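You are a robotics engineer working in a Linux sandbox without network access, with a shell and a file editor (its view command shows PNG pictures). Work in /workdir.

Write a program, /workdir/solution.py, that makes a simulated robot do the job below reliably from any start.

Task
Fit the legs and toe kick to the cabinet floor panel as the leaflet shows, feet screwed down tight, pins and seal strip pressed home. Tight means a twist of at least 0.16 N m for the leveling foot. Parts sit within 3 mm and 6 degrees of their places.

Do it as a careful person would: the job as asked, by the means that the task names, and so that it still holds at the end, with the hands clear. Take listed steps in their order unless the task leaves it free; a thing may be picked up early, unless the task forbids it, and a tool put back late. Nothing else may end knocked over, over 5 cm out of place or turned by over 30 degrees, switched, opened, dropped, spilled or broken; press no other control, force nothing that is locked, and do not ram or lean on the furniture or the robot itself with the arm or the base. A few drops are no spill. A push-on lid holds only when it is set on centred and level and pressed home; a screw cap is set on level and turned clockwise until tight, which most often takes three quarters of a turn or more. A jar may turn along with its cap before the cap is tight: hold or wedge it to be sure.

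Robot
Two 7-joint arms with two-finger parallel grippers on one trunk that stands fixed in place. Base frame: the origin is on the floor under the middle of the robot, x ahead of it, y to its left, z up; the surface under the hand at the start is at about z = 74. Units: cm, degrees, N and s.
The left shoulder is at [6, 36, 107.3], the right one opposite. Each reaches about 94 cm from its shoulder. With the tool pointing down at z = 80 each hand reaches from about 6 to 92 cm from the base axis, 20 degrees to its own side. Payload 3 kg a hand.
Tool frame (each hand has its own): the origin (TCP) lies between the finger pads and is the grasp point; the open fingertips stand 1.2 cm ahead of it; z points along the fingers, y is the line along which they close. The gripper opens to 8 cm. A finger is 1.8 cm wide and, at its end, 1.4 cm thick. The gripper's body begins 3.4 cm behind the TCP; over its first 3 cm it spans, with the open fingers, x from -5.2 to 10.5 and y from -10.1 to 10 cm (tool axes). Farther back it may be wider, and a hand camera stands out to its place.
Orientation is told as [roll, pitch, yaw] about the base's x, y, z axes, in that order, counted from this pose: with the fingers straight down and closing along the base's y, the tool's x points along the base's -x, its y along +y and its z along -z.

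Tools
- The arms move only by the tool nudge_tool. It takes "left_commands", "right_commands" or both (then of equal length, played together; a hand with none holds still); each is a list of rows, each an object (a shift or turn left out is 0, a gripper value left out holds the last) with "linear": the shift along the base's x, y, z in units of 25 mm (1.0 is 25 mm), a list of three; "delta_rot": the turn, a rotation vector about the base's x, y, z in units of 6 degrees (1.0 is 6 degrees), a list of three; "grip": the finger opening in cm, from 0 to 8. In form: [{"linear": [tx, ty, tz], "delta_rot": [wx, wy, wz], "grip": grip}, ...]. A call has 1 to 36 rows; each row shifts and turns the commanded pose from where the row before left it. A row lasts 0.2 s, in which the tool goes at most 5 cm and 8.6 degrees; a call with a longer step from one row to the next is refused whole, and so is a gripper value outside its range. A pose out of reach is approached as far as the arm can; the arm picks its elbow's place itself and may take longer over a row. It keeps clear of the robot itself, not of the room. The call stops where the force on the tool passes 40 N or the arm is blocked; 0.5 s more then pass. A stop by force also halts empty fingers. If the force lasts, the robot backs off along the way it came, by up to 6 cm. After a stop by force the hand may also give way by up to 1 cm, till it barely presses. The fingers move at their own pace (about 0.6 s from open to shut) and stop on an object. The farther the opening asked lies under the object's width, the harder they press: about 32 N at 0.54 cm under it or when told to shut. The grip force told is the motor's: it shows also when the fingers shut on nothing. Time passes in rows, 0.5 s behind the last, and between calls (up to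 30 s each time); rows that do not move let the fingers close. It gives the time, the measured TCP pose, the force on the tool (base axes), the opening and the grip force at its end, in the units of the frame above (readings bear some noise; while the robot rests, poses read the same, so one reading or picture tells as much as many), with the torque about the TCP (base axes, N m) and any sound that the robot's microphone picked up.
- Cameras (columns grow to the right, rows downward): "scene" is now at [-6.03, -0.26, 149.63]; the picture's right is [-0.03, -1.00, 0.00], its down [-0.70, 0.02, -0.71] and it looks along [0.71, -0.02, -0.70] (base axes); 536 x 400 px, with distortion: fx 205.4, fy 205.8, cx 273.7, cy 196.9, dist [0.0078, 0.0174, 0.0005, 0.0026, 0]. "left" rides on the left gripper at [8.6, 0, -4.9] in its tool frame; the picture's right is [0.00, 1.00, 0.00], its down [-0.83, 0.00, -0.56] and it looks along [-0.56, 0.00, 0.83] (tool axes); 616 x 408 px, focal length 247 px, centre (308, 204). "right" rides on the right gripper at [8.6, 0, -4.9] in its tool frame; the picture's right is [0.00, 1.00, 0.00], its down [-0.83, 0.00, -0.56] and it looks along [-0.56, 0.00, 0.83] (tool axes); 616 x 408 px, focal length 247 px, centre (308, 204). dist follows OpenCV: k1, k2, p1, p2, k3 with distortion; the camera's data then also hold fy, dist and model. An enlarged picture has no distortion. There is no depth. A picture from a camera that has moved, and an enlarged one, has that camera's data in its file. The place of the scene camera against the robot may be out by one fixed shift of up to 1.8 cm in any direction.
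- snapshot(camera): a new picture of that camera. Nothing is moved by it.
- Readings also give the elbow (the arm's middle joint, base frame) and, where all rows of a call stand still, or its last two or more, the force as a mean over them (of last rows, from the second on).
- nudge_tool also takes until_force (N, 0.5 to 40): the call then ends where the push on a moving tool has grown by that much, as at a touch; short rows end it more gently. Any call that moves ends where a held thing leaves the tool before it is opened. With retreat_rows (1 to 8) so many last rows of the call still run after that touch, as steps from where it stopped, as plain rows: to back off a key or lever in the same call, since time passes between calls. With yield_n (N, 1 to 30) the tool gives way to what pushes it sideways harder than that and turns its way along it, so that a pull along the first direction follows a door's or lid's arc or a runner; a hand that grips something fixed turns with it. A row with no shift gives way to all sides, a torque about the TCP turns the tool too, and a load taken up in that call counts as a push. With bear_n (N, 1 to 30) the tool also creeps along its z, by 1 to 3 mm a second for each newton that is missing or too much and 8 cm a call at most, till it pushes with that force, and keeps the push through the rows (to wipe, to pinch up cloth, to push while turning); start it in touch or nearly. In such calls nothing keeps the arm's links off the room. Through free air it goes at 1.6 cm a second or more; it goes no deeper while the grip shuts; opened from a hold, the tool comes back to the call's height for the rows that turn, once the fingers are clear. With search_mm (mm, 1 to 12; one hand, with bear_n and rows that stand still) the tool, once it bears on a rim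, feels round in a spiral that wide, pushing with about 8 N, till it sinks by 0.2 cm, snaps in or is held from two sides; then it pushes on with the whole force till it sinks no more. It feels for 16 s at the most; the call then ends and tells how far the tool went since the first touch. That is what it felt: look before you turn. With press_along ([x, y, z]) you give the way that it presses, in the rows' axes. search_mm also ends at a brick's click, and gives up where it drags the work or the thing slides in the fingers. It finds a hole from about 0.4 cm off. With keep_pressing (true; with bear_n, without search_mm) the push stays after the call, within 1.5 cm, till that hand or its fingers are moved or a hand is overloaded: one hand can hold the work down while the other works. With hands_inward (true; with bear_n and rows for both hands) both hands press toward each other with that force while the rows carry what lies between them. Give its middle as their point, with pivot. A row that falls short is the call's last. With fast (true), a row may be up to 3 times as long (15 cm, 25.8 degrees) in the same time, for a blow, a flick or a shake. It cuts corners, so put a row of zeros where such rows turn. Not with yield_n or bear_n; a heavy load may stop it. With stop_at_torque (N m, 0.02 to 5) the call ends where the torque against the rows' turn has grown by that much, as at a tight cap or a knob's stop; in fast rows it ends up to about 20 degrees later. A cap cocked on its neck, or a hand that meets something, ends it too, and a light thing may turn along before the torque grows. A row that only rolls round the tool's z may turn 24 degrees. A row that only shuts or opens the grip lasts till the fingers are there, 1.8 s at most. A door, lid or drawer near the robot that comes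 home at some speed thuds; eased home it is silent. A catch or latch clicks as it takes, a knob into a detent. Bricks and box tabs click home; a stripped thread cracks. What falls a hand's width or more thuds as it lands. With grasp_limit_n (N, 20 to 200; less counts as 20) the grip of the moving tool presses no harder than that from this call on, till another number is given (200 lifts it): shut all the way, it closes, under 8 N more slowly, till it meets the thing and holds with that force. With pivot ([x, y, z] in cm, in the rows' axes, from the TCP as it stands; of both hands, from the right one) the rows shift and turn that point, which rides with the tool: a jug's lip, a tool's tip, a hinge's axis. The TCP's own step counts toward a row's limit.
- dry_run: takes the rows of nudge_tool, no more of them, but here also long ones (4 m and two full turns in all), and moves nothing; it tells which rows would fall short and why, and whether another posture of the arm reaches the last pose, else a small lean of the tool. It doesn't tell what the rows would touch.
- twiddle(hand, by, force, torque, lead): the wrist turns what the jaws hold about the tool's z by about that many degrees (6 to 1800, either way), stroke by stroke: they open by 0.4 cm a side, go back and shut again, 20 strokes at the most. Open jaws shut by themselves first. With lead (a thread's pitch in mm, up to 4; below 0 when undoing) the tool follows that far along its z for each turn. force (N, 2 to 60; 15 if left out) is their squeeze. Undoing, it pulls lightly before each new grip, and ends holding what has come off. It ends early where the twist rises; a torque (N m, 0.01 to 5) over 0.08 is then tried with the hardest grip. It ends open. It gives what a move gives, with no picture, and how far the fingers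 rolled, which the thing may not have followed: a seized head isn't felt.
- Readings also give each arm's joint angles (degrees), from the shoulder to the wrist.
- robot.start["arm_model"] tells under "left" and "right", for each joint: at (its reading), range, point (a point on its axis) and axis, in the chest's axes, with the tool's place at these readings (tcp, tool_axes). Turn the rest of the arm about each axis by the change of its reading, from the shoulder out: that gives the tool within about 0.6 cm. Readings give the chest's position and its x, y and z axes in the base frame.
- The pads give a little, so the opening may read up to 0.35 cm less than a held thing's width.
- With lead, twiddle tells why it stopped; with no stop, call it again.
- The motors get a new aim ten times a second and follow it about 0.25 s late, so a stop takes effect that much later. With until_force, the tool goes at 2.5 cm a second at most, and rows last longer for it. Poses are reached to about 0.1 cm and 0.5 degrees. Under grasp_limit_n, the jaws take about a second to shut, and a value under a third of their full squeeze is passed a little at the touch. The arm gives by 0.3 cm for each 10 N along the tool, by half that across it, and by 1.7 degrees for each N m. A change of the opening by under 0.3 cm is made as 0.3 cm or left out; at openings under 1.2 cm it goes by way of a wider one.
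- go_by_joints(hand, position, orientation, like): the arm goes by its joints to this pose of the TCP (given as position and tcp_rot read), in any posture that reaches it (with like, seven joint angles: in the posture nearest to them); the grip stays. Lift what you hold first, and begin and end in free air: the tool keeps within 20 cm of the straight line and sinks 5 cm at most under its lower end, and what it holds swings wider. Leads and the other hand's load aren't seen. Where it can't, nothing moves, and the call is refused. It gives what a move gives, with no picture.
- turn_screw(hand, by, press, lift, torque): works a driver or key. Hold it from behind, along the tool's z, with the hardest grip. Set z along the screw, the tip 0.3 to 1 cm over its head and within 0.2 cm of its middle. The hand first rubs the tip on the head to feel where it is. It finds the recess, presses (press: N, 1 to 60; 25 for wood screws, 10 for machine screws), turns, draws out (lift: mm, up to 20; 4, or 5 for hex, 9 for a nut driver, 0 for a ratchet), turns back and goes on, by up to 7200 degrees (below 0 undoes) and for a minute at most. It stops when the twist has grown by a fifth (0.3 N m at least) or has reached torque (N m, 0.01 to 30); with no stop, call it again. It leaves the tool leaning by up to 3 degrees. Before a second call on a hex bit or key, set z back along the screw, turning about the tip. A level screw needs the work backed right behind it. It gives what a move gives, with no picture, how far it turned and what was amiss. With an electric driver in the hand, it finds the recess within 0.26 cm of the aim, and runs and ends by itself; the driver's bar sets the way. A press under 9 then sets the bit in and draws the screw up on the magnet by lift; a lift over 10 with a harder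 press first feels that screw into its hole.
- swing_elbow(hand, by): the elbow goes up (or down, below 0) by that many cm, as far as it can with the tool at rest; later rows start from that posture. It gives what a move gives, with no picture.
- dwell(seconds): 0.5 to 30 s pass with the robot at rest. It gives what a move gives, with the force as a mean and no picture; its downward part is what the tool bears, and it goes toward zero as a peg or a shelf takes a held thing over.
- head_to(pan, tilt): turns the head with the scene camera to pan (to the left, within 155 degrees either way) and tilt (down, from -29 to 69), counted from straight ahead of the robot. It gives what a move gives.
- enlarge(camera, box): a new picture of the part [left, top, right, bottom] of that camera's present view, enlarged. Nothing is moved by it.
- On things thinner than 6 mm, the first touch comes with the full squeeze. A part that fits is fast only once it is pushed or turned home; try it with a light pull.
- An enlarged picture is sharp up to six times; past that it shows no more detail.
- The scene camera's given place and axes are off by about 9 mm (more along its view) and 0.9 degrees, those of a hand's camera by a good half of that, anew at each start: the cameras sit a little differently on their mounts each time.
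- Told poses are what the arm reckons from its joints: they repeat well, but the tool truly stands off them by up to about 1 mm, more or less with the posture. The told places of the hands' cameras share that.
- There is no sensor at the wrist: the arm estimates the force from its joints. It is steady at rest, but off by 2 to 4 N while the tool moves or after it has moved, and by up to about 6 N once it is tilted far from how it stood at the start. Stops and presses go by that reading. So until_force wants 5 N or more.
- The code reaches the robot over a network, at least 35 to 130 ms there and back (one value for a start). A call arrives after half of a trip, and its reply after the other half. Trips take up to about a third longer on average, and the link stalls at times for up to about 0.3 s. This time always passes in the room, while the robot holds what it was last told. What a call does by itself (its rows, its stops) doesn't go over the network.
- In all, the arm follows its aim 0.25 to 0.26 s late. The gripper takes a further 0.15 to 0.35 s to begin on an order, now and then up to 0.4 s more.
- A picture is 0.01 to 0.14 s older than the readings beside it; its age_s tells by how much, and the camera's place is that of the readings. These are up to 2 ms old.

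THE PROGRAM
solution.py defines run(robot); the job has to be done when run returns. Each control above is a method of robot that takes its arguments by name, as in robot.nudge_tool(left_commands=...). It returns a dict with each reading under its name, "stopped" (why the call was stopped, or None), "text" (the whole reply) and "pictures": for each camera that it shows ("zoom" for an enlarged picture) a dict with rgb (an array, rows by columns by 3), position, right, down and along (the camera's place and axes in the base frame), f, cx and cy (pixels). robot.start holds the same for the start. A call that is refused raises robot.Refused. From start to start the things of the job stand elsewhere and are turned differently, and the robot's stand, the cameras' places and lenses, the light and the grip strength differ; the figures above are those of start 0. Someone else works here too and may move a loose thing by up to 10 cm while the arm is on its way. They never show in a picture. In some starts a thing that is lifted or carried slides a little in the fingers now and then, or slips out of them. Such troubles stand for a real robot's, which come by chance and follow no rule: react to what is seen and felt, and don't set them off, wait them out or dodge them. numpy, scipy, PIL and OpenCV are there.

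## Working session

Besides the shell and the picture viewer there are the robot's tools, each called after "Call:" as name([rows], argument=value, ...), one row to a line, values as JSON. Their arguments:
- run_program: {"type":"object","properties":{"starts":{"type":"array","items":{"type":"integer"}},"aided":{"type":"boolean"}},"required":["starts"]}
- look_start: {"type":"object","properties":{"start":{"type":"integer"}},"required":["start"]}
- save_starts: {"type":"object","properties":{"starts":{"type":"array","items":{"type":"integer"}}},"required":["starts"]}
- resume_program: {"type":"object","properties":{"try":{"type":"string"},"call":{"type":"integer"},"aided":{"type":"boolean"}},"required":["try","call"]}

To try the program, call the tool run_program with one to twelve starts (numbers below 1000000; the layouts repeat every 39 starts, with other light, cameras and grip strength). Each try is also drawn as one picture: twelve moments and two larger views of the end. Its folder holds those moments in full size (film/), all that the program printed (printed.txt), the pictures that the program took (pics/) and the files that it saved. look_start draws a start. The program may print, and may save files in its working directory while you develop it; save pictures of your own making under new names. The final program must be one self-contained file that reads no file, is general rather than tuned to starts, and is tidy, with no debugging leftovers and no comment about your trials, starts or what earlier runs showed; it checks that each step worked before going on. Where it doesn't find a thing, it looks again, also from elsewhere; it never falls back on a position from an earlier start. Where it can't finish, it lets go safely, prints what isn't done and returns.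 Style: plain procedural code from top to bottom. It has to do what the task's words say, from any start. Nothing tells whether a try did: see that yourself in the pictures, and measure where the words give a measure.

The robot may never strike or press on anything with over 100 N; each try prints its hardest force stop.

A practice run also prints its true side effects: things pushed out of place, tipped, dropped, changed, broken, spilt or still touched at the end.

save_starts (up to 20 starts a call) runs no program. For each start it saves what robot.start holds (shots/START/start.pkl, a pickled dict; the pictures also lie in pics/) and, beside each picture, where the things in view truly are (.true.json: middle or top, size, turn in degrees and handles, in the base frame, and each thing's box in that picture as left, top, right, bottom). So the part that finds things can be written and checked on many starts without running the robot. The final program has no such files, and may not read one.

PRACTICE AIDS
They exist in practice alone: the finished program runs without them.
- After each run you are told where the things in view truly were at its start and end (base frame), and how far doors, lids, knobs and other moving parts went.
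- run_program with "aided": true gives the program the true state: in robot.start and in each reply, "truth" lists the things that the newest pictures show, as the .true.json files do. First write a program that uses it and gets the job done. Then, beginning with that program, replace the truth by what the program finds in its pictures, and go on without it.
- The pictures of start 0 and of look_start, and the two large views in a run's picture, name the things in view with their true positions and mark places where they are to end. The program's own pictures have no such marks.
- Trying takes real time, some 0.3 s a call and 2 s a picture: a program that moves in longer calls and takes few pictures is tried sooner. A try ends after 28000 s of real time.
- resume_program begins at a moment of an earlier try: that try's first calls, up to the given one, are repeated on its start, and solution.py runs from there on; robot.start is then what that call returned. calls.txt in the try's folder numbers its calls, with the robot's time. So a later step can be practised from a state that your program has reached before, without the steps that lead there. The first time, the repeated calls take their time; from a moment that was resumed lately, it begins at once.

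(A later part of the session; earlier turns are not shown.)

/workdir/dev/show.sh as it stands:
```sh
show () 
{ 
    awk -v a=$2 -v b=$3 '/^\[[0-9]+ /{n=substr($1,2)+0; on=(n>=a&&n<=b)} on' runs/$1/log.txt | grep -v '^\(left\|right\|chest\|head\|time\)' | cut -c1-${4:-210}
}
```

```bash
cd /workdir; . dev/show.sh; grep -n -E 'TROUBLE|found again' runs/018_start1/log.txt | cut -c1-200; show 018_start1 46 135 200
```

```text
189:[117 294] TROUBLE the socket did not go into its place
201:[124 307] found again socket [65.1   1.22 76.9 ] yaw -90.6 lean 0.2 0.754 ('leg socket', [65.0, 0.0, 77.5], -91.0, 0, [75.8, 79.1])
233:[145 364] TROUBLE the socket slipped out of the fingers
246:[153 384] found again socket [69.35 -4.78 77.04] yaw 116.7 lean 15.3 0.753 ('leg socket', [68.7, -3.6, 77.3], 117.0, 15, [74.7, 79.8])
407:[254 563] TROUBLE the pin did not go into its place
419:[261 581] found again pin [63.01 -4.14 75.92] yaw -0.0 lean 2.2 0.798 ('cabinet floor panel', [61.7, 0.4, 74.9], -87.0, 0, [74.0, 75.8])
460:[288 630] TROUBLE the pin does not sit in its place
472:[295 643] found again pin [52.37 -7.65 76.36] yaw -70.2 lean 2.7 0.719 ('leg socket', [52.6, -10.2, 76.3], 101.0, 0, [74.7, 78.0])
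513:[322 693] TROUBLE the pin does not sit in its place
525:[329 706] found again pin [52.33 -7.58 76.38] yaw -86.9 lean 1.9 0.736 ('leg socket', [52.6, -10.2, 76.3], 99.0, 0, [74.7, 78.0])
566:[356 754] TROUBLE the pin does not sit in its place
578:[363 767] found again pin [52.29 -7.58 76.38] yaw -88.4 lean 1.4 0.742 ('leg socket', [52.6, -10.2, 76.3], 99.0, 0, [74.7, 78.0])
619:[390 815] TROUBLE the pin does not sit in its place
631:[397 828] found again pin [52.29 -7.61 76.43] yaw -89.5 lean 2.7 0.702 ('locking pin', [52.2, -7.7, 77.8], 31.0, 180, [76.3, 79.2])
666:[420 868] TROUBLE the pin is not fast
688:[434 892] TROUBLE the pin is not fast
705:[445 910] TROUBLE the pin is not fast
721:[455 926] TROUBLE the pin is not fast
737:[465 942] TROUBLE the pin is not fast
[46 111]     view 22 left 247.0
[46 111] discover socket [59.62 35.63 76.58] yaw -90.1 lean 0.0 0.731 60
[46 111] discover socket [67.61 35.57 76.6 ] yaw -90.2 lean 0.2 0.728 47
[46 111] discover socket [67.56 24.09 76.59] yaw -90.4 lean 0.2 0.707 36
[46 111] discover socket [59.57 24.15 76.57] yaw -90.3 lean 0.4 0.697 23
[46 111] discover pin [74.6  31.04 76.57] yaw -0.2 lean 0.1 0.717 4
[46 111] discover pin [74.62 36.54 76.59] yaw 0.2 lean 0.2 0.715 3
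[46 111] discover pin [74.57 25.54 76.56] yaw -0.0 lean 0.1 0.712 2
[46 111] discover pin [74.53 20.05 76.57] yaw 0.4 lean 0.1 0.687 1
[46 111] discover leg [82.26 21.48 73.95] yaw 41.5 lean 0.4 0.633 27
[46 111] discover leg [89.95 29.95 74.  ] yaw 14.9 lean 0.2 0.619 21
[46 111] discover leg [81.94 35.9  73.98] yaw 21.5 lean 0.2 0.601 15
[46 111] discover leg [92.25 40.65 74.02] yaw 69.7 lean 0.2 0.592 8
[46 111] leaflet [('[93.52 -4.91 73.98] yaw 0.9 lean 90.9', np.float64(0.68)), ('[93.37 -4.89 74.09] yaw 0.8 lean 90.7', np.float64(0.68))]
[46 111] CHECKPOINT socket0_0 call 46
[46 111] choose socket left cost 0.028 [  59.6   24.1   78.6 -105.3    0.    -0.     0. ] [  67.    11.5   77.8 -105.3    0.    -0.     0. ] open 5.55 at [0. 0. 2.]
[47 142]     . l 15  [59.58 24.09 83.14] [  -0.1    0.3 -105.3] F [0.3 0.9 1.7] g 5.6 0.1 
[48 142]     view 23 left 247.0
[48 142] refit socket by [-0.037  0.038  0.026] [ 0.2 -0.1  0.1] score 0.656
[49 144]     . l 3 {'until_force': 12} [59.47 24.19 80.23] [  -0.1    0.3 -105.3] F [0.6 1.  1.2] g 5.6 0.1 
[50 145]     . l 4 {'until_force': 10} [59.55 24.25 78.57] [  -0.2    0.3 -105.2] F [1.  1.  1.5] g 5.6 0.0 
[51 147]     . l 1  [59.55 24.25 78.59] [  -0.1    0.3 -105.2] F [1.  1.  1.6] g 4.08 32.8 
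[52 148]     . l 4  [59.6  24.24 81.06] [  -0.1    0.3 -105.2] F [ 2.2  0.6 -0.6] g 4.08 32.6 
[53 151]     . l 8  [67.05 11.58 80.72] [   0.2   -0.1 -105.2] F [-0.3  1.8  1.1] g 4.08 32.2 
[54 151]     view 24 left 247.0
[54 151] held socket by [ 0.017 -0.008 -0.022] [0.1 0.1 0.2] score 0.676 1 0.676
[54 151] refit work by [ 0.068 -0.027 -0.004] [-0. -0.  0.] score 0.614 1
[55 152]     . l 2 {'until_force': 12} [67.13 11.54 79.54] [   0.2   -0.1 -105.2] F [-0.1  0.7  0.7] g 4.08 32.6 
[56 153]     . l 2 {'until_force': 10} [67.11 11.55 79.06] [   0.2    0.  -105.2] F [-0.1  1.5  1.4] g 4.08 33.2 
[57 155]     . l 6 {'until_force': 9} [67.13 11.61 77.78] [   0.1    0.  -105.2] F [-1.5  1.9  5.4] g 4.08 33.5 
[57 155] lowered [0.001 0.053 0.043] [ 0.  -0.1 -0.1]
[58 156]     . l 1  [67.13 11.62 77.78] [   0.2    0.  -105.2] F [-0.3  1.   1.3] g 4.97 0.1 
[59 158]     . l 5  [67.08 11.57 82.06] [   0.2   -0.1 -105.2] F [0.5 1.7 1. ] g 4.97 0.0 
[60 158]     view 25 left 247.0
[60 158] refit work by [-0.024 -0.038 -0.021] [0. 0. 0.] score 0.628 1
[60 158] in place socket 0 [-0.05  0.02  0.06] yaw 0.0 lean 0.2 score 0.696 ('leg socket', [67.0, 10.3, 76.3], -90.0, 0, [74.7, 78.0])
[60 158] CHECKPOINT socket1_0 call 60
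[60 158] choose socket left cost 0.473 [59.6 35.6 78.6 59.9  0.  -0.   0. ] [  67.   -10.9   77.8 -120.3    0.    -0.     0. ] open 5.55 at [0. 0. 2.]
[61 165]     . l 24  [59.75 35.72 83.09] [-0.3  0.  59.6] F [1.7 0.7 1.5] g 5.58 0.1 
[62 165]     view 26 left 247.0
[62 165] refit socket by [-0.002  0.018  0.   ] [-0.1  0.  -0.1] score 0.626
[63 167]     . l 3 {'until_force': 12} [59.64 35.65 80.25] [-0.3 -0.1 59.7] F [0.6 0.3 1.9] g 5.58 0.1 
[64 169]     . l 4 {'until_force': 10} [59.64 35.64 78.62] [-0.3  0.  59.7] F [0.3 0.9 1.6] g 5.58 0.1 
[65 170]     . l 1  [59.64 35.65 78.61] [-0.3  0.  59.7] F [0.3 0.9 1.5] g 4.05 32.9 
[66 172]     . l 4  [59.62 35.71 81.03] [-0.3  0.  59.7] F [0.  1.2 0.3] g 4.05 33.2 
[67 178]     . l 27  [ 66.95 -11.04  80.79] [  -0.1   -0.2 -120.2] F [-0.3  1.6  2. ] g 4.05 33.1 
[68 178]     view 27 left 247.0
[68 178] held socket by [0.016 0.016 0.05 ] [0.1 0.  0. ] score 0.639 1 0.639
[68 178] refit work by [-0.197  0.07   0.015] [0. 0. 0.] score 0.791 1
[69 179]     . l 2 {'until_force': 12} [ 66.79 -10.89  79.55] [  -0.2   -0.2 -120.1] F [1.1 0.7 1.7] g 4.05 32.5 
[70 180]     . l 1 {'until_force': 10} [ 66.78 -10.89  79.27] [  -0.1   -0.2 -120.1] F [0.6 1.  1.8] g 4.05 32.6 
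[71 182]     . l 7 {'until_force': 9} [ 66.87 -10.86  77.82] [  -0.1   -0.1 -120.1] F [3.3 2.3 4. ] g 4.05 32.9 
[71 182] lowered [ 0.113  0.025 -0.029] [ 0.  -0.1  0.2]
[72 184]     . l 1  [ 66.75 -10.86  77.66] [  -0.1   -0.1 -120.1] F [-0.3  2.4  1.9] g 4.95 0.1 
[73 185]     . l 5  [ 66.76 -10.82  82.18] [  -0.1   -0.1 -120.1] F [0.2 0.1 0.7] g 4.95 0.2 
[74 185]     view 28 left 247.0
[74 185] refit work by [0.047 0.097 0.02 ] [ 0.  -0.   0.4] score 0.595 1
[74 185] in place socket 1 [-0.   -0.   -0.02] yaw 0.0 lean 0.1 score 0.614 ('leg socket', [66.8, -9.7, 76.3], 90.0, 0, [74.7, 78.0])
[74 185] CHECKPOINT socket2_0 call 74
[75 190]     . l 10  [66.76 11.55 82.28] [ -0.1   0.  -90.1] F [0.7 0.3 1.4] g 5.75 0.1 
[76 190]     view 29 left 247.0
[76 190] refit work by [ 0.091 -0.098  0.003] [-0.  -0.  -0.6] score 0.568 1
[77 192]     . l 5 {'until_force': 12} [67.13 11.56 77.81] [ -0.1   0.1 -90.2] F [-0.3  1.1  1.5] g 5.75 0.1 
[78 197]     . r 20  [ 66.92 -10.92  82.32] [  0.   -0.1 -45.2] F [ 0.9  0.9 -1.2] g 5.8 0.1 
[79 197]     view 30 right 247.0
[79 197] refit work by [ 0.026 -0.056 -0.023] [ 0. -0.  0.] score 0.662 1
[80 200]     . r 5 {'until_force': 12} [ 66.94 -10.9   77.73] [  0.   -0.1 -45.2] F [0.3 0.1 1.7] g 5.8 0.0 
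[81 202]     . l 1  [67.11 11.58 77.82] [ -0.1   0.1 -90.2] F [0.6 1.4 0.5] g 4.1 33.5 
[82 207]     . l 24  [52.98 11.31 77.88] [  0.2   0.1 -89.7] F [5.2 0.2 1.5] g 4.1 33.0 
[83 208]     . l 1  [52.95 11.3  77.87] [  0.2   0.1 -89.7] F [1.8 0.3 1.6] g 5.6 0.1 
[84 210]     . l 4  [52.94 11.33 84.76] [  0.    0.1 -89.7] F [0.5 0.8 0.2] g 5.6 0.0 
[85 214]     . r 18  [ 48.03 -37.96 103.1 ] [ 0.1 -0.4  0.2] F [ 0.4  0.9 -0.2] g 5.62 0.0 
[86 214]     view 31 left 247.0
[86 214] refit work by [0.188 0.149 0.017] [ 0.  -0.   0.3] score 0.587 1
[86 214] choose socket left cost 0.024 [ 67.6  24.1  78.6 -60.4   0.   -0.    0. ] [ 70.   11.4  77.8 -59.7   0.   -0.    0. ] open 5.55 at [0. 0. 2.]
[87 217]     . l 9  [67.61 24.17 83.17] [  0.    0.  -60.7] F [0.7 1.5 1.5] g 5.6 0.0 
[88 217]     view 32 left 247.0
[88 217] refit socket by [-0.072  0.031  0.036] [ 0.2 -0.2 -0.2] score 0.6
[89 219]     . l 3 {'until_force': 12} [67.44 24.03 80.23] [  0.    0.  -60.7] F [1.1 0.8 0.6] g 5.6 0.0 
[90 220]     . l 4 {'until_force': 10} [67.49 24.1  78.63] [  0.    0.  -60.7] F [1.  1.2 1.4] g 5.6 0.1 
[91 222]     . l 1  [67.48 24.11 78.62] [  0.    0.  -60.7] F [1.  1.2 1.5] g 4.05 32.8 
[92 223]     . l 4  [67.47 24.11 81.1 ] [  0.    0.  -60.7] F [0.2 0.2 1.5] g 4.05 33.2 
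[93 225]     . l 7  [70.01 11.36 80.74] [  0.2  -0.2 -59.5] F [0.4 0.4 0.7] g 4.05 33.1 
[94 225]     view 33 left 247.0
[94 225] held socket by [0.012 0.007 0.037] [-0.1  0.2 -0.4] score 0.686 1 0.686
[94 225] refit work by [ 0.104 -0.023 -0.068] [0. 0. 0.] score 0.543 1
[95 227]     . l 2 {'until_force': 12} [70.06 11.41 79.45] [ -0.6  -0.2 -60. ] F [1.1 0.8 1.3] g 4.05 32.4 
[96 227]     . l 1 {'until_force': 10} [70.15 11.3  79.15] [ -0.6  -0.2 -60. ] F [0.2 1.4 1.7] g 4.05 32.3 
[97 229]     . l 7 {'until_force': 9} [70.16 11.36 78.5 ] [ -0.6  -0.2 -60. ] F [0.1 1.1 1.6] g 4.05 32.4 {'stopped': 'stopped in row 6 (left hand): FORCE'}
[97 229] lowered [0.04  0.002 0.74 ] [-0.1  0.3  0.2]
[98 239]     . l 5 {'bear_n': 10, 'search_mm': 4, 'press_along': [0, 0, -1]} [69.21 11.66 78.4 ] [ -0.1  -0.6 -60.5] F [ 4.4 -3.3  9.2] g 4.05 32.4 {'the left tool went since the first touch': '[-0.93
[98 239] searched [-0.91   0.302  0.64 ]
[99 240]     . l 2  [69.81 11.65 80.04] [ -0.6   0.2 -60. ] F [0.4 1.3 1.1] g 4.05 32.2 
[100 241]     . l 1  [70.15 11.32 80.71] [ -0.5  -0.5 -60.5] F [0.8 1.4 0.5] g 4.05 31.8 
[101 241]     view 34 left 247.0
[101 241] held socket by [ 0.019 -0.021  0.509] [-0.1 -0.8  2.5] score 0.668 1 0.668
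[101 241] refit work by [0.376 0.047 0.022] [-0.   0.   1.4] score 0.458 1
[102 242]     . l 1 {'until_force': 12} [70.27 11.61 80.11] [ -0.3   0.6 -56.4] F [0.1 0.5 1.5] g 4.05 32.4 
[103 243]     . l 2 {'until_force': 10} [70.28 11.55 79.55] [ -0.4   0.6 -56.4] F [0.  1.1 1.5] g 4.05 31.6 
[104 244]     . l 6 {'until_force': 9} [70.27 11.53 79.47] [ -0.4   0.6 -56.4] F [0.5 1.1 1.9] g 4.05 31.8 {'stopped': 'stopped in row 4 (left hand): FORCE'}
[104 244] lowered [ 0.023 -0.046  1.18 ] [ 0.1  0.  -0.1]
[105 262]     . l 5 {'bear_n': 10, 'search_mm': 4, 'press_along': [0, 0, -1]} [70.22 11.61 79.48] [ -0.2   0.2 -56.1] F [ 1.5 -1.2  8.5] g 4.05 32.2 {'the left tool went since the first touch': '[-0.0
[105 262] searched [-0.027  0.034  1.19 ]
[106 262]     . l 2  [70.18 11.74 80.74] [ -0.5   1.1 -56.2] F [-0.1  0.4  1.2] g 4.05 32.0 
[107 263]     . l 1  [70.29 11.58 81.17] [ -0.5   1.1 -56.2] F [0.5 0.4 0.6] g 4.05 32.7 
[108 263]     view 35 left 247.0
[108 263] held socket by [-0.066 -0.067 -0.027] [-0.   0.3  0. ] score 0.698 1 0.698
[108 263] refit work by [-0.008 -0.022 -0.011] [-0. -0. -0.] score 0.491 1
[109 265]     . l 2 {'until_force': 12} [70.29 11.59 80.05] [ -0.6   0.  -56.2] F [0.2 0.3 1.4] g 4.05 32.6 
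[110 266]     . l 2 {'until_force': 10} [70.16 11.75 79.62] [ -0.7   0.  -56.2] F [-0.2  0.4  1.3] g 4.05 32.0 
[111 267]     . l 7 {'until_force': 9} [70.27 11.66 79.49] [ -0.7   0.  -56.2] F [0.1 1.  1.7] g 4.05 32.1 {'stopped': 'stopped in row 4 (left hand): FORCE'}
[111 267] lowered [0.012 0.014 1.239] [-0.3  0.1  0.1]
[112 284]     . l 5 {'bear_n': 10, 'search_mm': 4, 'press_along': [0, 0, -1]} [70.19 11.69 79.46] [ -0.5  -0.1 -56.7] F [-2.4 -1.5 10.4] g 4.05 32.8 {'the left tool went since the first touch': '[-0.0
[112 284] searched [-0.068  0.044  1.209]
[113 286]     . l 2 {'until_force': 15} [70.16 11.88 81.02] [ -0.5  -0.2 -56.2] F [0.  0.4 0. ] g 4.05 32.4 
[114 288]     . l 7  [65.03  1.13 81.87] [ -0.5  -0.1 -58.4] F [0.3 1.4 1.5] g 4.05 31.9 
[115 291]     . l 10 {'until_force': 7} [65.12  1.27 79.47] [ -0.5  -0.1 -58.4] F [1.4 0.6 3. ] g 4.05 32.4 {'stopped': 'stopped in row 10 (left hand): FORCE'}
[116 292]     . l 1  [65.11  1.28 79.47] [ -0.5  -0.1 -58.4] F [1.3 0.6 2.4] g 4.95 0.2 
[117 294]     . l 5  [65.08  1.35 83.95] [ -0.5  -0.1 -58.3] F [ 0.5 -0.3  1.4] g 4.95 0.0 
[117 294] TROUBLE the socket did not go into its place
[118 295]     . l 5  [65.05  1.3  93.06] [ -0.5  -0.1 -58.4] F [0.6 0.5 1.1] g 4.95 0.0 
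[118 295] CHECKPOINT socket2_1 call 118
[119 298]     . l 11  [59.58  0.02 91.73] [-0.1  0.   0. ] F [0.  1.7 2.4] g 8.0 0.0 
[120 298]     view 36 left 247.0
[121 302]     . l 14  [64.48  2.57 92.51] [  0.   10.  -74.8] F [-0.4  1.5  0.7] g 8.0 0.0 
[122 302]     view 37 left 247.0
[123 307]     . l 20  [61.57 -4.22 91.78] [ 0.3  0.2 50. ] F [0.9 0.6 2.1] g 8.0 0.1 
[124 307]     view 38 left 247.0
[124 307] refit work by [-1.032  0.051 -0.014] [ 0. -0.  0.] score 0.59 2
[124 307] stage one [('[65.1   1.22 76.9 ] yaw -90.6 lean 0.2', 0.75), ('[65.1   1.22 76.9 ] yaw -90.6 lean 0.2', 0.75)]
[124 307] search socket 20 [('[65.1   1.22 76.9 ] yaw -90.6 lean 0.2', 0.75), ('[65.1   1.22 76.9 ] yaw -90.6 lean 0.2', 0.75), ('[65.1   1.22 76.9 ] yaw -90.6 lean 0.2', 0.75)]
[124 307] found again socket [65.1   1.22 76.9 ] yaw -90.6 lean 0.2 0.754 ('leg socket', [65.0, 0.0, 77.5], -91.0, 0, [75.8, 79.1])
[124 307] choose socket left cost 0.04 [65.1  1.2 78.9 44.4 -0.2 -0.   0. ] [69.2 11.6 77.7 46.8  0.  -0.   0. ] open 5.55 at [0. 0. 2.]
[125 332]     . l 7  [65.06  1.25 83.35] [-0.3  0.1 44.4] F [1.  0.9 2. ] g 5.6 0.1 
[126 332]     view 39 left 247.0
[126 332] refit socket by [ 0.01   0.004 -0.043] [0.2 0.2 0.4] score 0.727
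[127 334]     . l 3 {'until_force': 12} [65.13  1.23 80.51] [-0.3  0.1 44.9] F [-0.2  1.5  2.5] g 5.6 0.1 
[128 335]     . l 4 {'until_force': 10} [65.1   1.23 78.86] [-0.3  0.1 44.9] F [0.  0.7 2.2] g 5.6 0.1 
[129 337]     . l 1  [65.11  1.2  78.86] [-0.3  0.1 44.9] F [0.1 0.9 2. ] g 4.12 33.1 
[130 338]     . l 4  [65.12  1.23 81.35] [-0.3  0.1 44.9] F [0.2 0.6 1.7] g 4.12 33.0 
[131 340]     . l 7  [69.13 11.61 80.61] [ 0.1 -0.1 46.9] F [1.  0.6 2.4] g 4.12 32.7 
[132 340]     view 40 left 247.0
[132 340] held socket by [ 0.031 -0.041 -0.048] [ 0.1 -0.1  0.1] score 0.648 1 0.648
[132 340] refit work by [-0.003 -0.052  0.104] [-0.  -0.   0.2] score 0.635 1
[133 342]     . l 2 {'until_force': 12} [69.12 11.59 79.62] [ 0.1 -0.1 46.8] F [0.8 0.2 1.6] g 4.12 32.4 
[134 343]     . l 2 {'until_force': 10} [69.14 11.6  79.13] [ 0.1 -0.1 46.8] F [0.8 0.2 1.6] g 4.12 33.4 
[135 344]     . l 6 {'until_force': 9} [69.18 11.59 77.77] [-0.1 -0.1 46.8] F [0.5 1.7 4.2] g 4.12 33.3 
[135 344] lowered [ 0.061 -0.037 -0.026] [ 0.3  0.  -0.3]
```

```bash
cd /workdir; . dev/show.sh; show 018_start1 208 296 170 | grep -v 'view \|withdraw'
```

```text
[208 495]     . l 2 {'until_force': 12} [52.48 -6.89 79.55] [  0.5   3.4 -85.3] F [ 1.2 -0.3  0.9] g 1.35 33.1 
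[209 497]     . l 6 {'until_force': 9} [52.5  -6.94 79.42] [  0.5   3.4 -85.3] F [0.8 0.1 1.6] g 1.35 33.3 {'stopped': 'stopped in row 4 (left hand): FORCE'}
[209 497] poked [-0.008  0.013  1.542]
[210 498]     . l 3 {'until_force': 12} [52.75 -6.95 79.55] [  0.5   3.4 -85.3] F [ 0.2 -0.2  1.4] g 1.35 32.9 
[211 499]     . l 6 {'until_force': 9} [52.77 -6.95 79.44] [  0.5   3.4 -85.3] F [ 0.6 -0.4  2.2] g 1.35 33.1 {'stopped': 'stopped in row 4 (left hand): FORCE'}
[211 499] poked [ 0.011 -0.004  1.562]
[212 500]     . l 3 {'until_force': 12} [52.41 -6.93 79.56] [  0.5   3.4 -85.3] F [ 0.7 -0.2  1.3] g 1.35 33.1 
[213 502]     . l 6 {'until_force': 9} [52.31 -6.95 79.44] [  0.5   3.4 -85.3] F [ 0.7 -0.1  1.8] g 1.35 33.2 {'stopped': 'stopped in row 4 (left hand): FORCE'}
[213 502] poked [-0.072  0.014  1.562]
[214 503]     . l 4 {'until_force': 12} [52.93 -6.96 79.55] [  0.5   3.4 -85.3] F [0.5 1.  1.7] g 1.35 32.7 
[215 505]     . l 6 {'until_force': 9} [52.96 -6.96 79.45] [  0.5   3.4 -85.3] F [0.3 1.  1.8] g 1.35 33.1 {'stopped': 'stopped in row 4 (left hand): FORCE'}
[215 505] poked [ 0.076 -0.011  1.572]
[216 506]     . l 2  [52.88 -6.94 81.45] [  0.5   3.4 -85.3] F [1.1 0.7 0.7] g 1.35 33.3 
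[217 506] held pin by [-0.025 -0.019 -0.009] [-0.2  0.6  1. ] score 0.515 1 0.515
[217 506] in place socket 1 [-0.07 -0.06  0.05] yaw 12.9 lean 0.4 score 0.535 ('leg socket', [52.5, -10.3, 76.3], 105.0, 0, [74.7, 78.0])
[217 506] refit work by [ 0.012 -0.085 -0.04 ] [0.  0.  0.2] score 0.499 1
[217 506] in place socket 1 [-0.02 -0.01  0.01] yaw 12.8 lean 0.5 score 0.55 ('leg socket', [52.5, -10.3, 76.3], 105.0, 0, [74.7, 78.0])
[218 510]     . l 2 {'until_force': 12} [51.84 -7.18 80.52] [  0.5   2.9 -84. ] F [1.1 1.1 1.5] g 1.35 33.5 
[219 511]     . l 2 {'until_force': 10} [51.91 -7.1  80.1 ] [  0.5   2.8 -84. ] F [0.3 1.7 1.4] g 1.35 33.1 
[220 512]     . l 8 {'until_force': 9} [51.94 -7.24 79.41] [  0.5   2.9 -84. ] F [0.2 1.3 2. ] g 1.35 33.1 {'stopped': 'stopped in row 6 (left hand): FORCE'}
[220 512] spin -12.828 lowered [ 0.048 -0.086  1.58 ]
[221 514]     . l 5 {'until_force': 12} [52.7  -6.97 79.55] [  0.5   2.9 -83.9] F [0.  1.1 1.2] g 1.35 33.2 
[222 516]     . l 6 {'until_force': 9} [52.72 -6.98 79.44] [  0.5   2.9 -84. ] F [0.3 1.3 1.4] g 1.35 32.7 {'stopped': 'stopped in row 4 (left hand): FORCE'}
[222 516] poked [0.032 0.059 1.61 ]
[223 516]     . l 2 {'until_force': 12} [52.5  -7.1  79.57] [  0.5   2.9 -84. ] F [0.7 1.7 1.4] g 1.35 32.5 
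[224 518]     . l 6 {'until_force': 9} [52.55 -7.07 79.4 ] [  0.5   2.9 -84. ] F [0.6 1.  1.3] g 1.35 33.0 {'stopped': 'stopped in row 4 (left hand): FORCE'}
[224 518] poked [-0.012 -0.025  1.57 ]
[225 519]     . l 3 {'until_force': 12} [52.73 -6.98 79.52] [  0.5   2.9 -83.9] F [0.1 0.9 0.8] g 1.35 32.7 
[226 520]     . l 6 {'until_force': 9} [52.85 -7.02 79.43] [  0.5   2.9 -84. ] F [0.3 1.4 0.5] g 1.35 33.1 {'stopped': 'stopped in row 4 (left hand): FORCE'}
[226 520] poked [0.037 0.017 1.6  ]
[227 522]     . l 3 {'until_force': 12} [52.41 -7.06 79.54] [  0.5   2.9 -84. ] F [1.4 1.8 0. ] g 1.35 33.0 
[228 523]     . l 6 {'until_force': 9} [52.42 -7.06 79.42] [  0.5   2.9 -84. ] F [0.7 1.9 0.6] g 1.35 33.4 {'stopped': 'stopped in row 4 (left hand): FORCE'}
[228 523] poked [-0.017 -0.004  1.59 ]
[229 524]     . l 4 {'until_force': 12} [52.85 -7.04 79.52] [  0.5   2.9 -83.9] F [0.4 1.6 1.1] g 1.35 32.9 
[230 526]     . l 6 {'until_force': 9} [52.97 -7.07 79.42] [  0.5   2.9 -84. ] F [0.8 1.9 2. ] g 1.35 32.8 {'stopped': 'stopped in row 3 (left hand): FORCE'}
[230 526] poked [ 0.031 -0.03   1.59 ]
[231 527]     . l 2  [52.86 -6.99 81.46] [  0.2   2.8 -83.5] F [-0.8  0.9  2. ] g 1.35 32.9 
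[232 527] held pin by [-0.029 -0.005 -0.018] [-0.1  1.6  0.5] score 0.471 11 0.471
[232 527] in place socket 1 [ 0.   -0.09 -0.01] yaw 12.6 lean 0.3 score 0.562 ('leg socket', [52.6, -10.2, 76.3], 104.0, 0, [74.7, 78.0])
[232 527] refit work by [-0.119  0.182 -0.043] [0.  0.  1.2] score 0.498 1
[232 527] in place socket 1 [0.01 0.02 0.02] yaw 11.6 lean 0.4 score 0.565 ('leg socket', [52.6, -10.2, 76.3], 104.0, 0, [74.7, 78.0])
[233 531]     . l 2 {'until_force': 12} [51.98 -7.09 80.49] [  0.2   1.  -82.4] F [0.6 0.8 1.7] g 1.35 33.2 
[234 532]     . l 2 {'until_force': 10} [52.   -7.19 79.98] [  0.2   1.  -82.4] F [0.3 0.3 1.6] g 1.35 33.2 
[235 534]     . l 8 {'until_force': 9} [51.98 -7.15 79.34] [  0.2   1.  -82.4] F [0.  0.9 1.8] g 1.35 33.0 {'stopped': 'stopped in row 6 (left hand): FORCE'}
[235 534] spin -11.61 lowered [-0.021 -0.016  1.57 ]
[236 536]     . l 4 {'until_force': 12} [52.76 -6.99 79.47] [  0.2   1.  -82.4] F [-0.2  0.5  2. ] g 1.35 33.2 
[237 537]     . l 6 {'until_force': 9} [52.8  -7.02 79.38] [  0.2   1.  -82.5] F [0.3 0.7 1. ] g 1.35 33.4 {'stopped': 'stopped in row 3 (left hand): FORCE'}
[237 537] poked [0.08  0.002 1.61 ]
[238 538]     . l 2 {'until_force': 12} [52.56 -7.   79.48] [  0.2   1.1 -82.5] F [0.7 0.7 0. ] g 1.35 32.9 
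[239 539]     . l 6 {'until_force': 9} [52.62 -7.03 79.39] [  0.2   1.  -82.4] F [1.3 0.9 0.8] g 1.35 33.4 {'stopped': 'stopped in row 4 (left hand): FORCE'}
[239 539] poked [0.025 0.001 1.62 ]
[240 540]     . l 3 {'until_force': 12} [52.82 -7.08 79.52] [  0.2   1.  -82.4] F [0.8 1.1 0.9] g 1.35 33.4 
[241 542]     . l 6 {'until_force': 9} [52.81 -7.05 79.39] [  0.2   1.1 -82.4] F [0.3 1.  1.6] g 1.35 32.5 {'stopped': 'stopped in row 4 (left hand): FORCE'}
[241 542] poked [-0.036 -0.032  1.62 ]
[242 543]     . l 3 {'until_force': 12} [52.39 -7.02 79.47] [  0.2   1.1 -82.5] F [0.5 0.6 1.1] g 1.35 32.5 
[243 544]     . l 6 {'until_force': 9} [52.54 -7.04 79.39] [  0.2   1.  -82.4] F [0.5 0.7 1.6] g 1.35 33.0 {'stopped': 'stopped in row 4 (left hand): FORCE'}
[243 544] poked [0.07  0.004 1.62 ]
[244 546]     . l 4 {'until_force': 12} [52.92 -6.97 79.51] [  0.2   1.  -82.4] F [-0.3  0.2  1.7] g 1.35 32.9 
[245 547]     . l 6 {'until_force': 9} [52.98 -6.98 79.35] [  0.2   1.  -82.4] F [0.4 0.2 2.3] g 1.35 32.9 {'stopped': 'stopped in row 3 (left hand): FORCE'}
[245 547] poked [0.008 0.038 1.58 ]
[246 548]     . l 2 {'until_force': 15} [52.9  -7.   81.31] [  0.2   1.  -82.4] F [0.7 1.5 0.6] g 1.35 33.2 
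[247 550]     . l 7  [61.79  0.68 81.58] [  0.2   0.9 -70.5] F [ 0.4 -0.8  2. ] g 1.35 32.8 
[248 553]     . l 10 {'until_force': 7} [61.8   0.66 78.88] [  0.3   1.  -70.5] F [-1.6  2.2  6.7] g 1.35 32.8 
[249 555]     . l 1  [61.79  0.67 78.86] [  0.2   1.  -70.5] F [0.1 1.2 1.9] g 2.25 0.0 
[250 556]     . l 5  [61.76  0.73 83.24] [  0.2   0.9 -70.5] F [0.6 0.8 1.3] g 2.25 0.2 
[251 559]     . l 11  [47.42 -6.98 88.46] [  0.  -12.  -29.8] F [1.2 0.6 1.9] g 7.97 0.0 
[253 563]     . l 16  [53.   -9.99 90.07] [   0.2   15.1 -109.9] F [0.8 1.5 0.3] g 7.97 0.0 
[254 563] refit work by [-0.06   0.082  0.054] [ 0.  -0.   0.1] score 0.488 1
[254 563] in place socket 1 [-0.01 -0.02  0.04] yaw 7.9 lean 0.1 score 0.734 ('leg socket', [52.6, -10.2, 76.3], 101.0, 0, [74.7, 78.0])
[254 563] TROUBLE the pin did not go into its place
[255 568]     . l 1  [53.07 -9.97 92.95] [   0.2   15.  -109.9] F [0.8 1.5 0.4] g 7.97 0.1 
[255 568] CHECKPOINT pin1_1 call 255
[256 573]     . l 19  [56.51 -0.09 91.85] [ 0.  -0.1 -0.1] F [0.1 0.8 1.2] g 7.97 0.0 
[258 576]     . l 14  [61.43  2.63 92.54] [  0.   10.1 -75. ] F [0.  0.8 0.6] g 7.97 0.1 
[260 581]     . l 20  [58.47 -4.22 91.72] [ 0.2  0.  50.1] F [1.1 0.8 1.8] g 7.97 0.1 
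[261 581] refit work by [ 0.05   0.019 -0.009] [0.  0.  0.1] score 0.607 1
[261 581] stage one [('[63.01 -4.14 75.91] yaw -0.1 lean 2.1', 0.8), ('[63.   -4.14 75.92] yaw -0.2 lean 2.2', 0.8)]
[261 581] search pin 19 [('[63.01 -4.14 75.92] yaw -0.0 lean 2.2', 0.8), ('[63.01 -4.14 75.92] yaw -0.0 lean 2.2', 0.8), ('[63.01 -4.14 75.92] yaw -0.1 lean 2.2', 0.8)]
[261 581] found again pin [63.01 -4.14 75.92] yaw -0.0 lean 2.2 0.798 ('cabinet floor panel', [61.7, 0.4, 74.9], -87.0, 0, [74.0, 75.8])
[261 581] choose pin left cost 0.681 [ 63.   -4.1  77.3 -15.   -0.3  -2.2   0. ] [ 52.8  -7.7  78.1 -86.9   0.   -0.    0. ] open 2.9 at [0.  0.  1.4]
[262 589]     . l 16  [62.9  -4.14 81.8 ] [  0.   -1.9 -15.2] F [0.6 0.1 1.6] g 2.9 0.1 
[263 589] refit pin by [-0.005 -0.023  0.007] [-0.6 -0.6 -0.1] score 0.734
[264 591]     . l 3 {'until_force': 12} [62.97 -4.17 78.93] [  0.   -3.4 -15.2] F [1.6 2.1 1.4] g 2.9 0.1 
[265 592]     . l 4 {'until_force': 10} [62.97 -4.13 77.3 ] [  0.   -3.4 -15.2] F [1.  0.7 1.5] g 2.9 0.0 
[266 594]     . l 1  [62.98 -4.13 77.31] [  0.   -3.4 -15.2] F [1.  0.7 1.5] g 1.35 33.2 
[267 595]     . l 4  [62.97 -4.1  79.78] [  0.   -3.3 -15.1] F [-0.1  1.1  0.7] g 1.35 33.3 
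[268 598]     . l 13  [52.2  -7.78 81.32] [  0.   -0.7 -86.9] F [0.4 0.6 1.8] g 1.35 33.1 
[269 598] held pin by [-0.025  0.034  0.063] [-0.1  0.6  0.2] score 0.441 11 0.441
[269 598] in place socket 1 [-0.02  0.02  0.01] yaw 7.8 lean 0.4 score 0.579 ('leg socket', [52.6, -10.2, 76.3], 101.0, 0, [74.7, 78.0])
[269 598] refit work by [-0.021 -0.04  -0.003] [0. 0. 0.] score 0.56 1
[269 598] in place socket 1 [-0.    0.   -0.01] yaw 7.8 lean 0.3 score 0.583 ('leg socket', [52.6, -10.2, 76.3], 101.0, 0, [74.7, 78.0])
[270 602]     . l 1 {'until_force': 12} [52.31 -7.74 80.36] [ -0.1  -0.6 -86.8] F [0.2 1.4 2.9] g 1.38 33.0 
[271 603]     . l 1 {'until_force': 10} [52.2  -7.86 79.94] [ -0.1  -0.6 -86.8] F [0.  1.8 2.3] g 1.38 32.6 
[272 605]     . l 8 {'until_force': 9} [52.32 -7.78 78.08] [ -0.1  -0.6 -86.8] F [0.2 0.4 1.7] g 1.38 32.9 
[272 605] spin -7.778 lowered [0.069 0.013 0.361]
[273 606]     . l 1  [52.33 -7.78 78.09] [ -0.1  -0.6 -86.8] F [0.  0.4 1.6] g 2.27 0.0 
[274 608]     . l 5  [52.3  -7.76 82.55] [ -0.1  -0.6 -86.8] F [0.2 1.  1.9] g 2.27 0.0 
[275 609]     . l 1  [52.29 -7.77 82.55] [ -0.1  -0.6 -86.8] F [0.1 1.1 2. ] g 0.0 26.1 
[276 610]     . l 2  [52.82 -7.7  81.17] [  0.    0.2 -86.8] F [1.5 1.2 1.8] g 0.0 25.6 
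[277 612]     . l 3 {'until_force': 10} [52.81 -7.7  80.53] [  0.    0.2 -86.8] F [1.3 1.1 0.4] g 0.0 26.0 {'stopped': 'stopped in row 3 (left hand): FORCE'}
[278 614]     . l 20 {'until_force': 24} [52.9  -7.83 80.55] [  0.1   0.1 -86.8] F [0.4 1.4 1.8] g 0.0 26.2 {'stopped': 'stopped in row 10 (left hand): FORCE'}
[278 614] pressed 24 1.877
[279 615]     . l 1  [52.58 -7.62 81.12] [  0.1   0.1 -86.8] F [ 1.1  1.6 -0.2] g 0.0 25.5 
[280 616]     . l 2  [52.82 -7.73 81.15] [  0.1   0.1 -86.8] F [0.7 1.7 0.6] g 0.0 25.0 
[281 617]     . l 3 {'until_force': 10} [52.92 -7.73 80.52] [  0.1   0.1 -86.8] F [ 1.1 -0.3  0.7] g 0.0 25.3 {'stopped': 'stopped in row 3 (left hand): FORCE'}
[282 621]     . l 22 {'until_force': 38} [52.87 -7.85 80.52] [  0.   -0.3 -86.9] F [-0.4  0.6  3.2] g 0.0 26.1 {'stopped': 'stopped in row 14 (left hand): FORCE'}
[282 621] pressed 38 1.847
[283 622]     . l 1  [52.68 -7.55 81.11] [  0.1   0.2 -86.9] F [0.9 0.5 0.7] g 0.0 25.4 
[284 622] refit work by [-0.195  0.094  0.072] [-0.  -0.  -0.1] score 0.482 1
[284 622] in place pin 1 [-0.    0.02  0.09] yaw -165.0 lean 0.0 score 0.18 ('locking pin', [52.2, -7.7, 77.8], 53.0, 180, [76.3, 79.2])
[285 627]     . l 20  [48.79 -8.25 89.31] [-0.4  0.3 10. ] F [1.4 0.3 1.2] g 8.0 0.2 
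[287 630]     . l 15  [52.04 -6.36 89.79] [  0.    9.7 -70. ] F [0.2 0.9 0.7] g 8.0 0.0 
[288 630] refit work by [ 0.163 -0.058 -0.064] [ 0.  0. -0.] score 0.545 1
[288 630] in place pin 1 [ 0.05  0.05 -0.4 ] yaw -164.9 lean 0.0 score 0.452 ('locking pin', [52.2, -7.7, 77.8], 53.0, 180, [76.3, 79.2])
[288 630] TROUBLE the pin does not sit in its place
[289 632]     . l 1  [52.07 -6.36 93.02] [  0.    9.6 -69.9] F [0.2 1.6 1.2] g 8.0 0.0 
[289 632] CHECKPOINT pin1_2 call 289
[290 635]     . l 13  [47.24 -7.63 91.84] [ 0.1  0.2 -0.2] F [0.7 0.9 1.8] g 8.0 0.1 
[292 639]     . l 14  [52.04 -5.1  92.42] [  0.   10.2 -75. ] F [0.3 0.4 1.5] g 8.0 0.1 
[294 643]     . l 20  [ 49.2  -11.91  91.77] [ 0.  -0.3 49.9] F [-0.3  0.5  2.1] g 8.0 0.0 
[295 643] refit work by [0.005 0.009 0.007] [0. 0. 0.] score 0.551 1
[295 643] stage one [('[52.37 -7.64 76.35] yaw -69.4 lean 2.5', 0.72), ('[52.37 -7.65 76.35] yaw -71.9 lean 2.8', 0.72)]
[295 643] search pin 7 [('[52.37 -7.65 76.36] yaw -70.2 lean 2.7', 0.72), ('[52.37 -7.65 76.36] yaw -70.0 lean 2.7', 0.72), ('[52.37 -7.65 76.36] yaw -68.4 lean 2.7', 0.7
[295 643] found again pin [52.37 -7.65 76.36] yaw -70.2 lean 2.7 0.719 ('leg socket', [52.6, -10.2, 76.3], 101.0, 0, [74.7, 78.0])
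[295 643] choose pin left cost 0.819 [ 52.1  -7.2  77.8 -70.2   0.6  -2.7   0. ] [ 52.7  -7.2  78.1 -86.9   0.   -0.    0. ] open 2.9 at [-0.45  0.    1.4 ]
[296 652]     . l 23  [52.07 -7.22 82.23] [  2.6  -0.4 -69.9] F [0.7 1.2 1.3] g 2.88 0.1 
```

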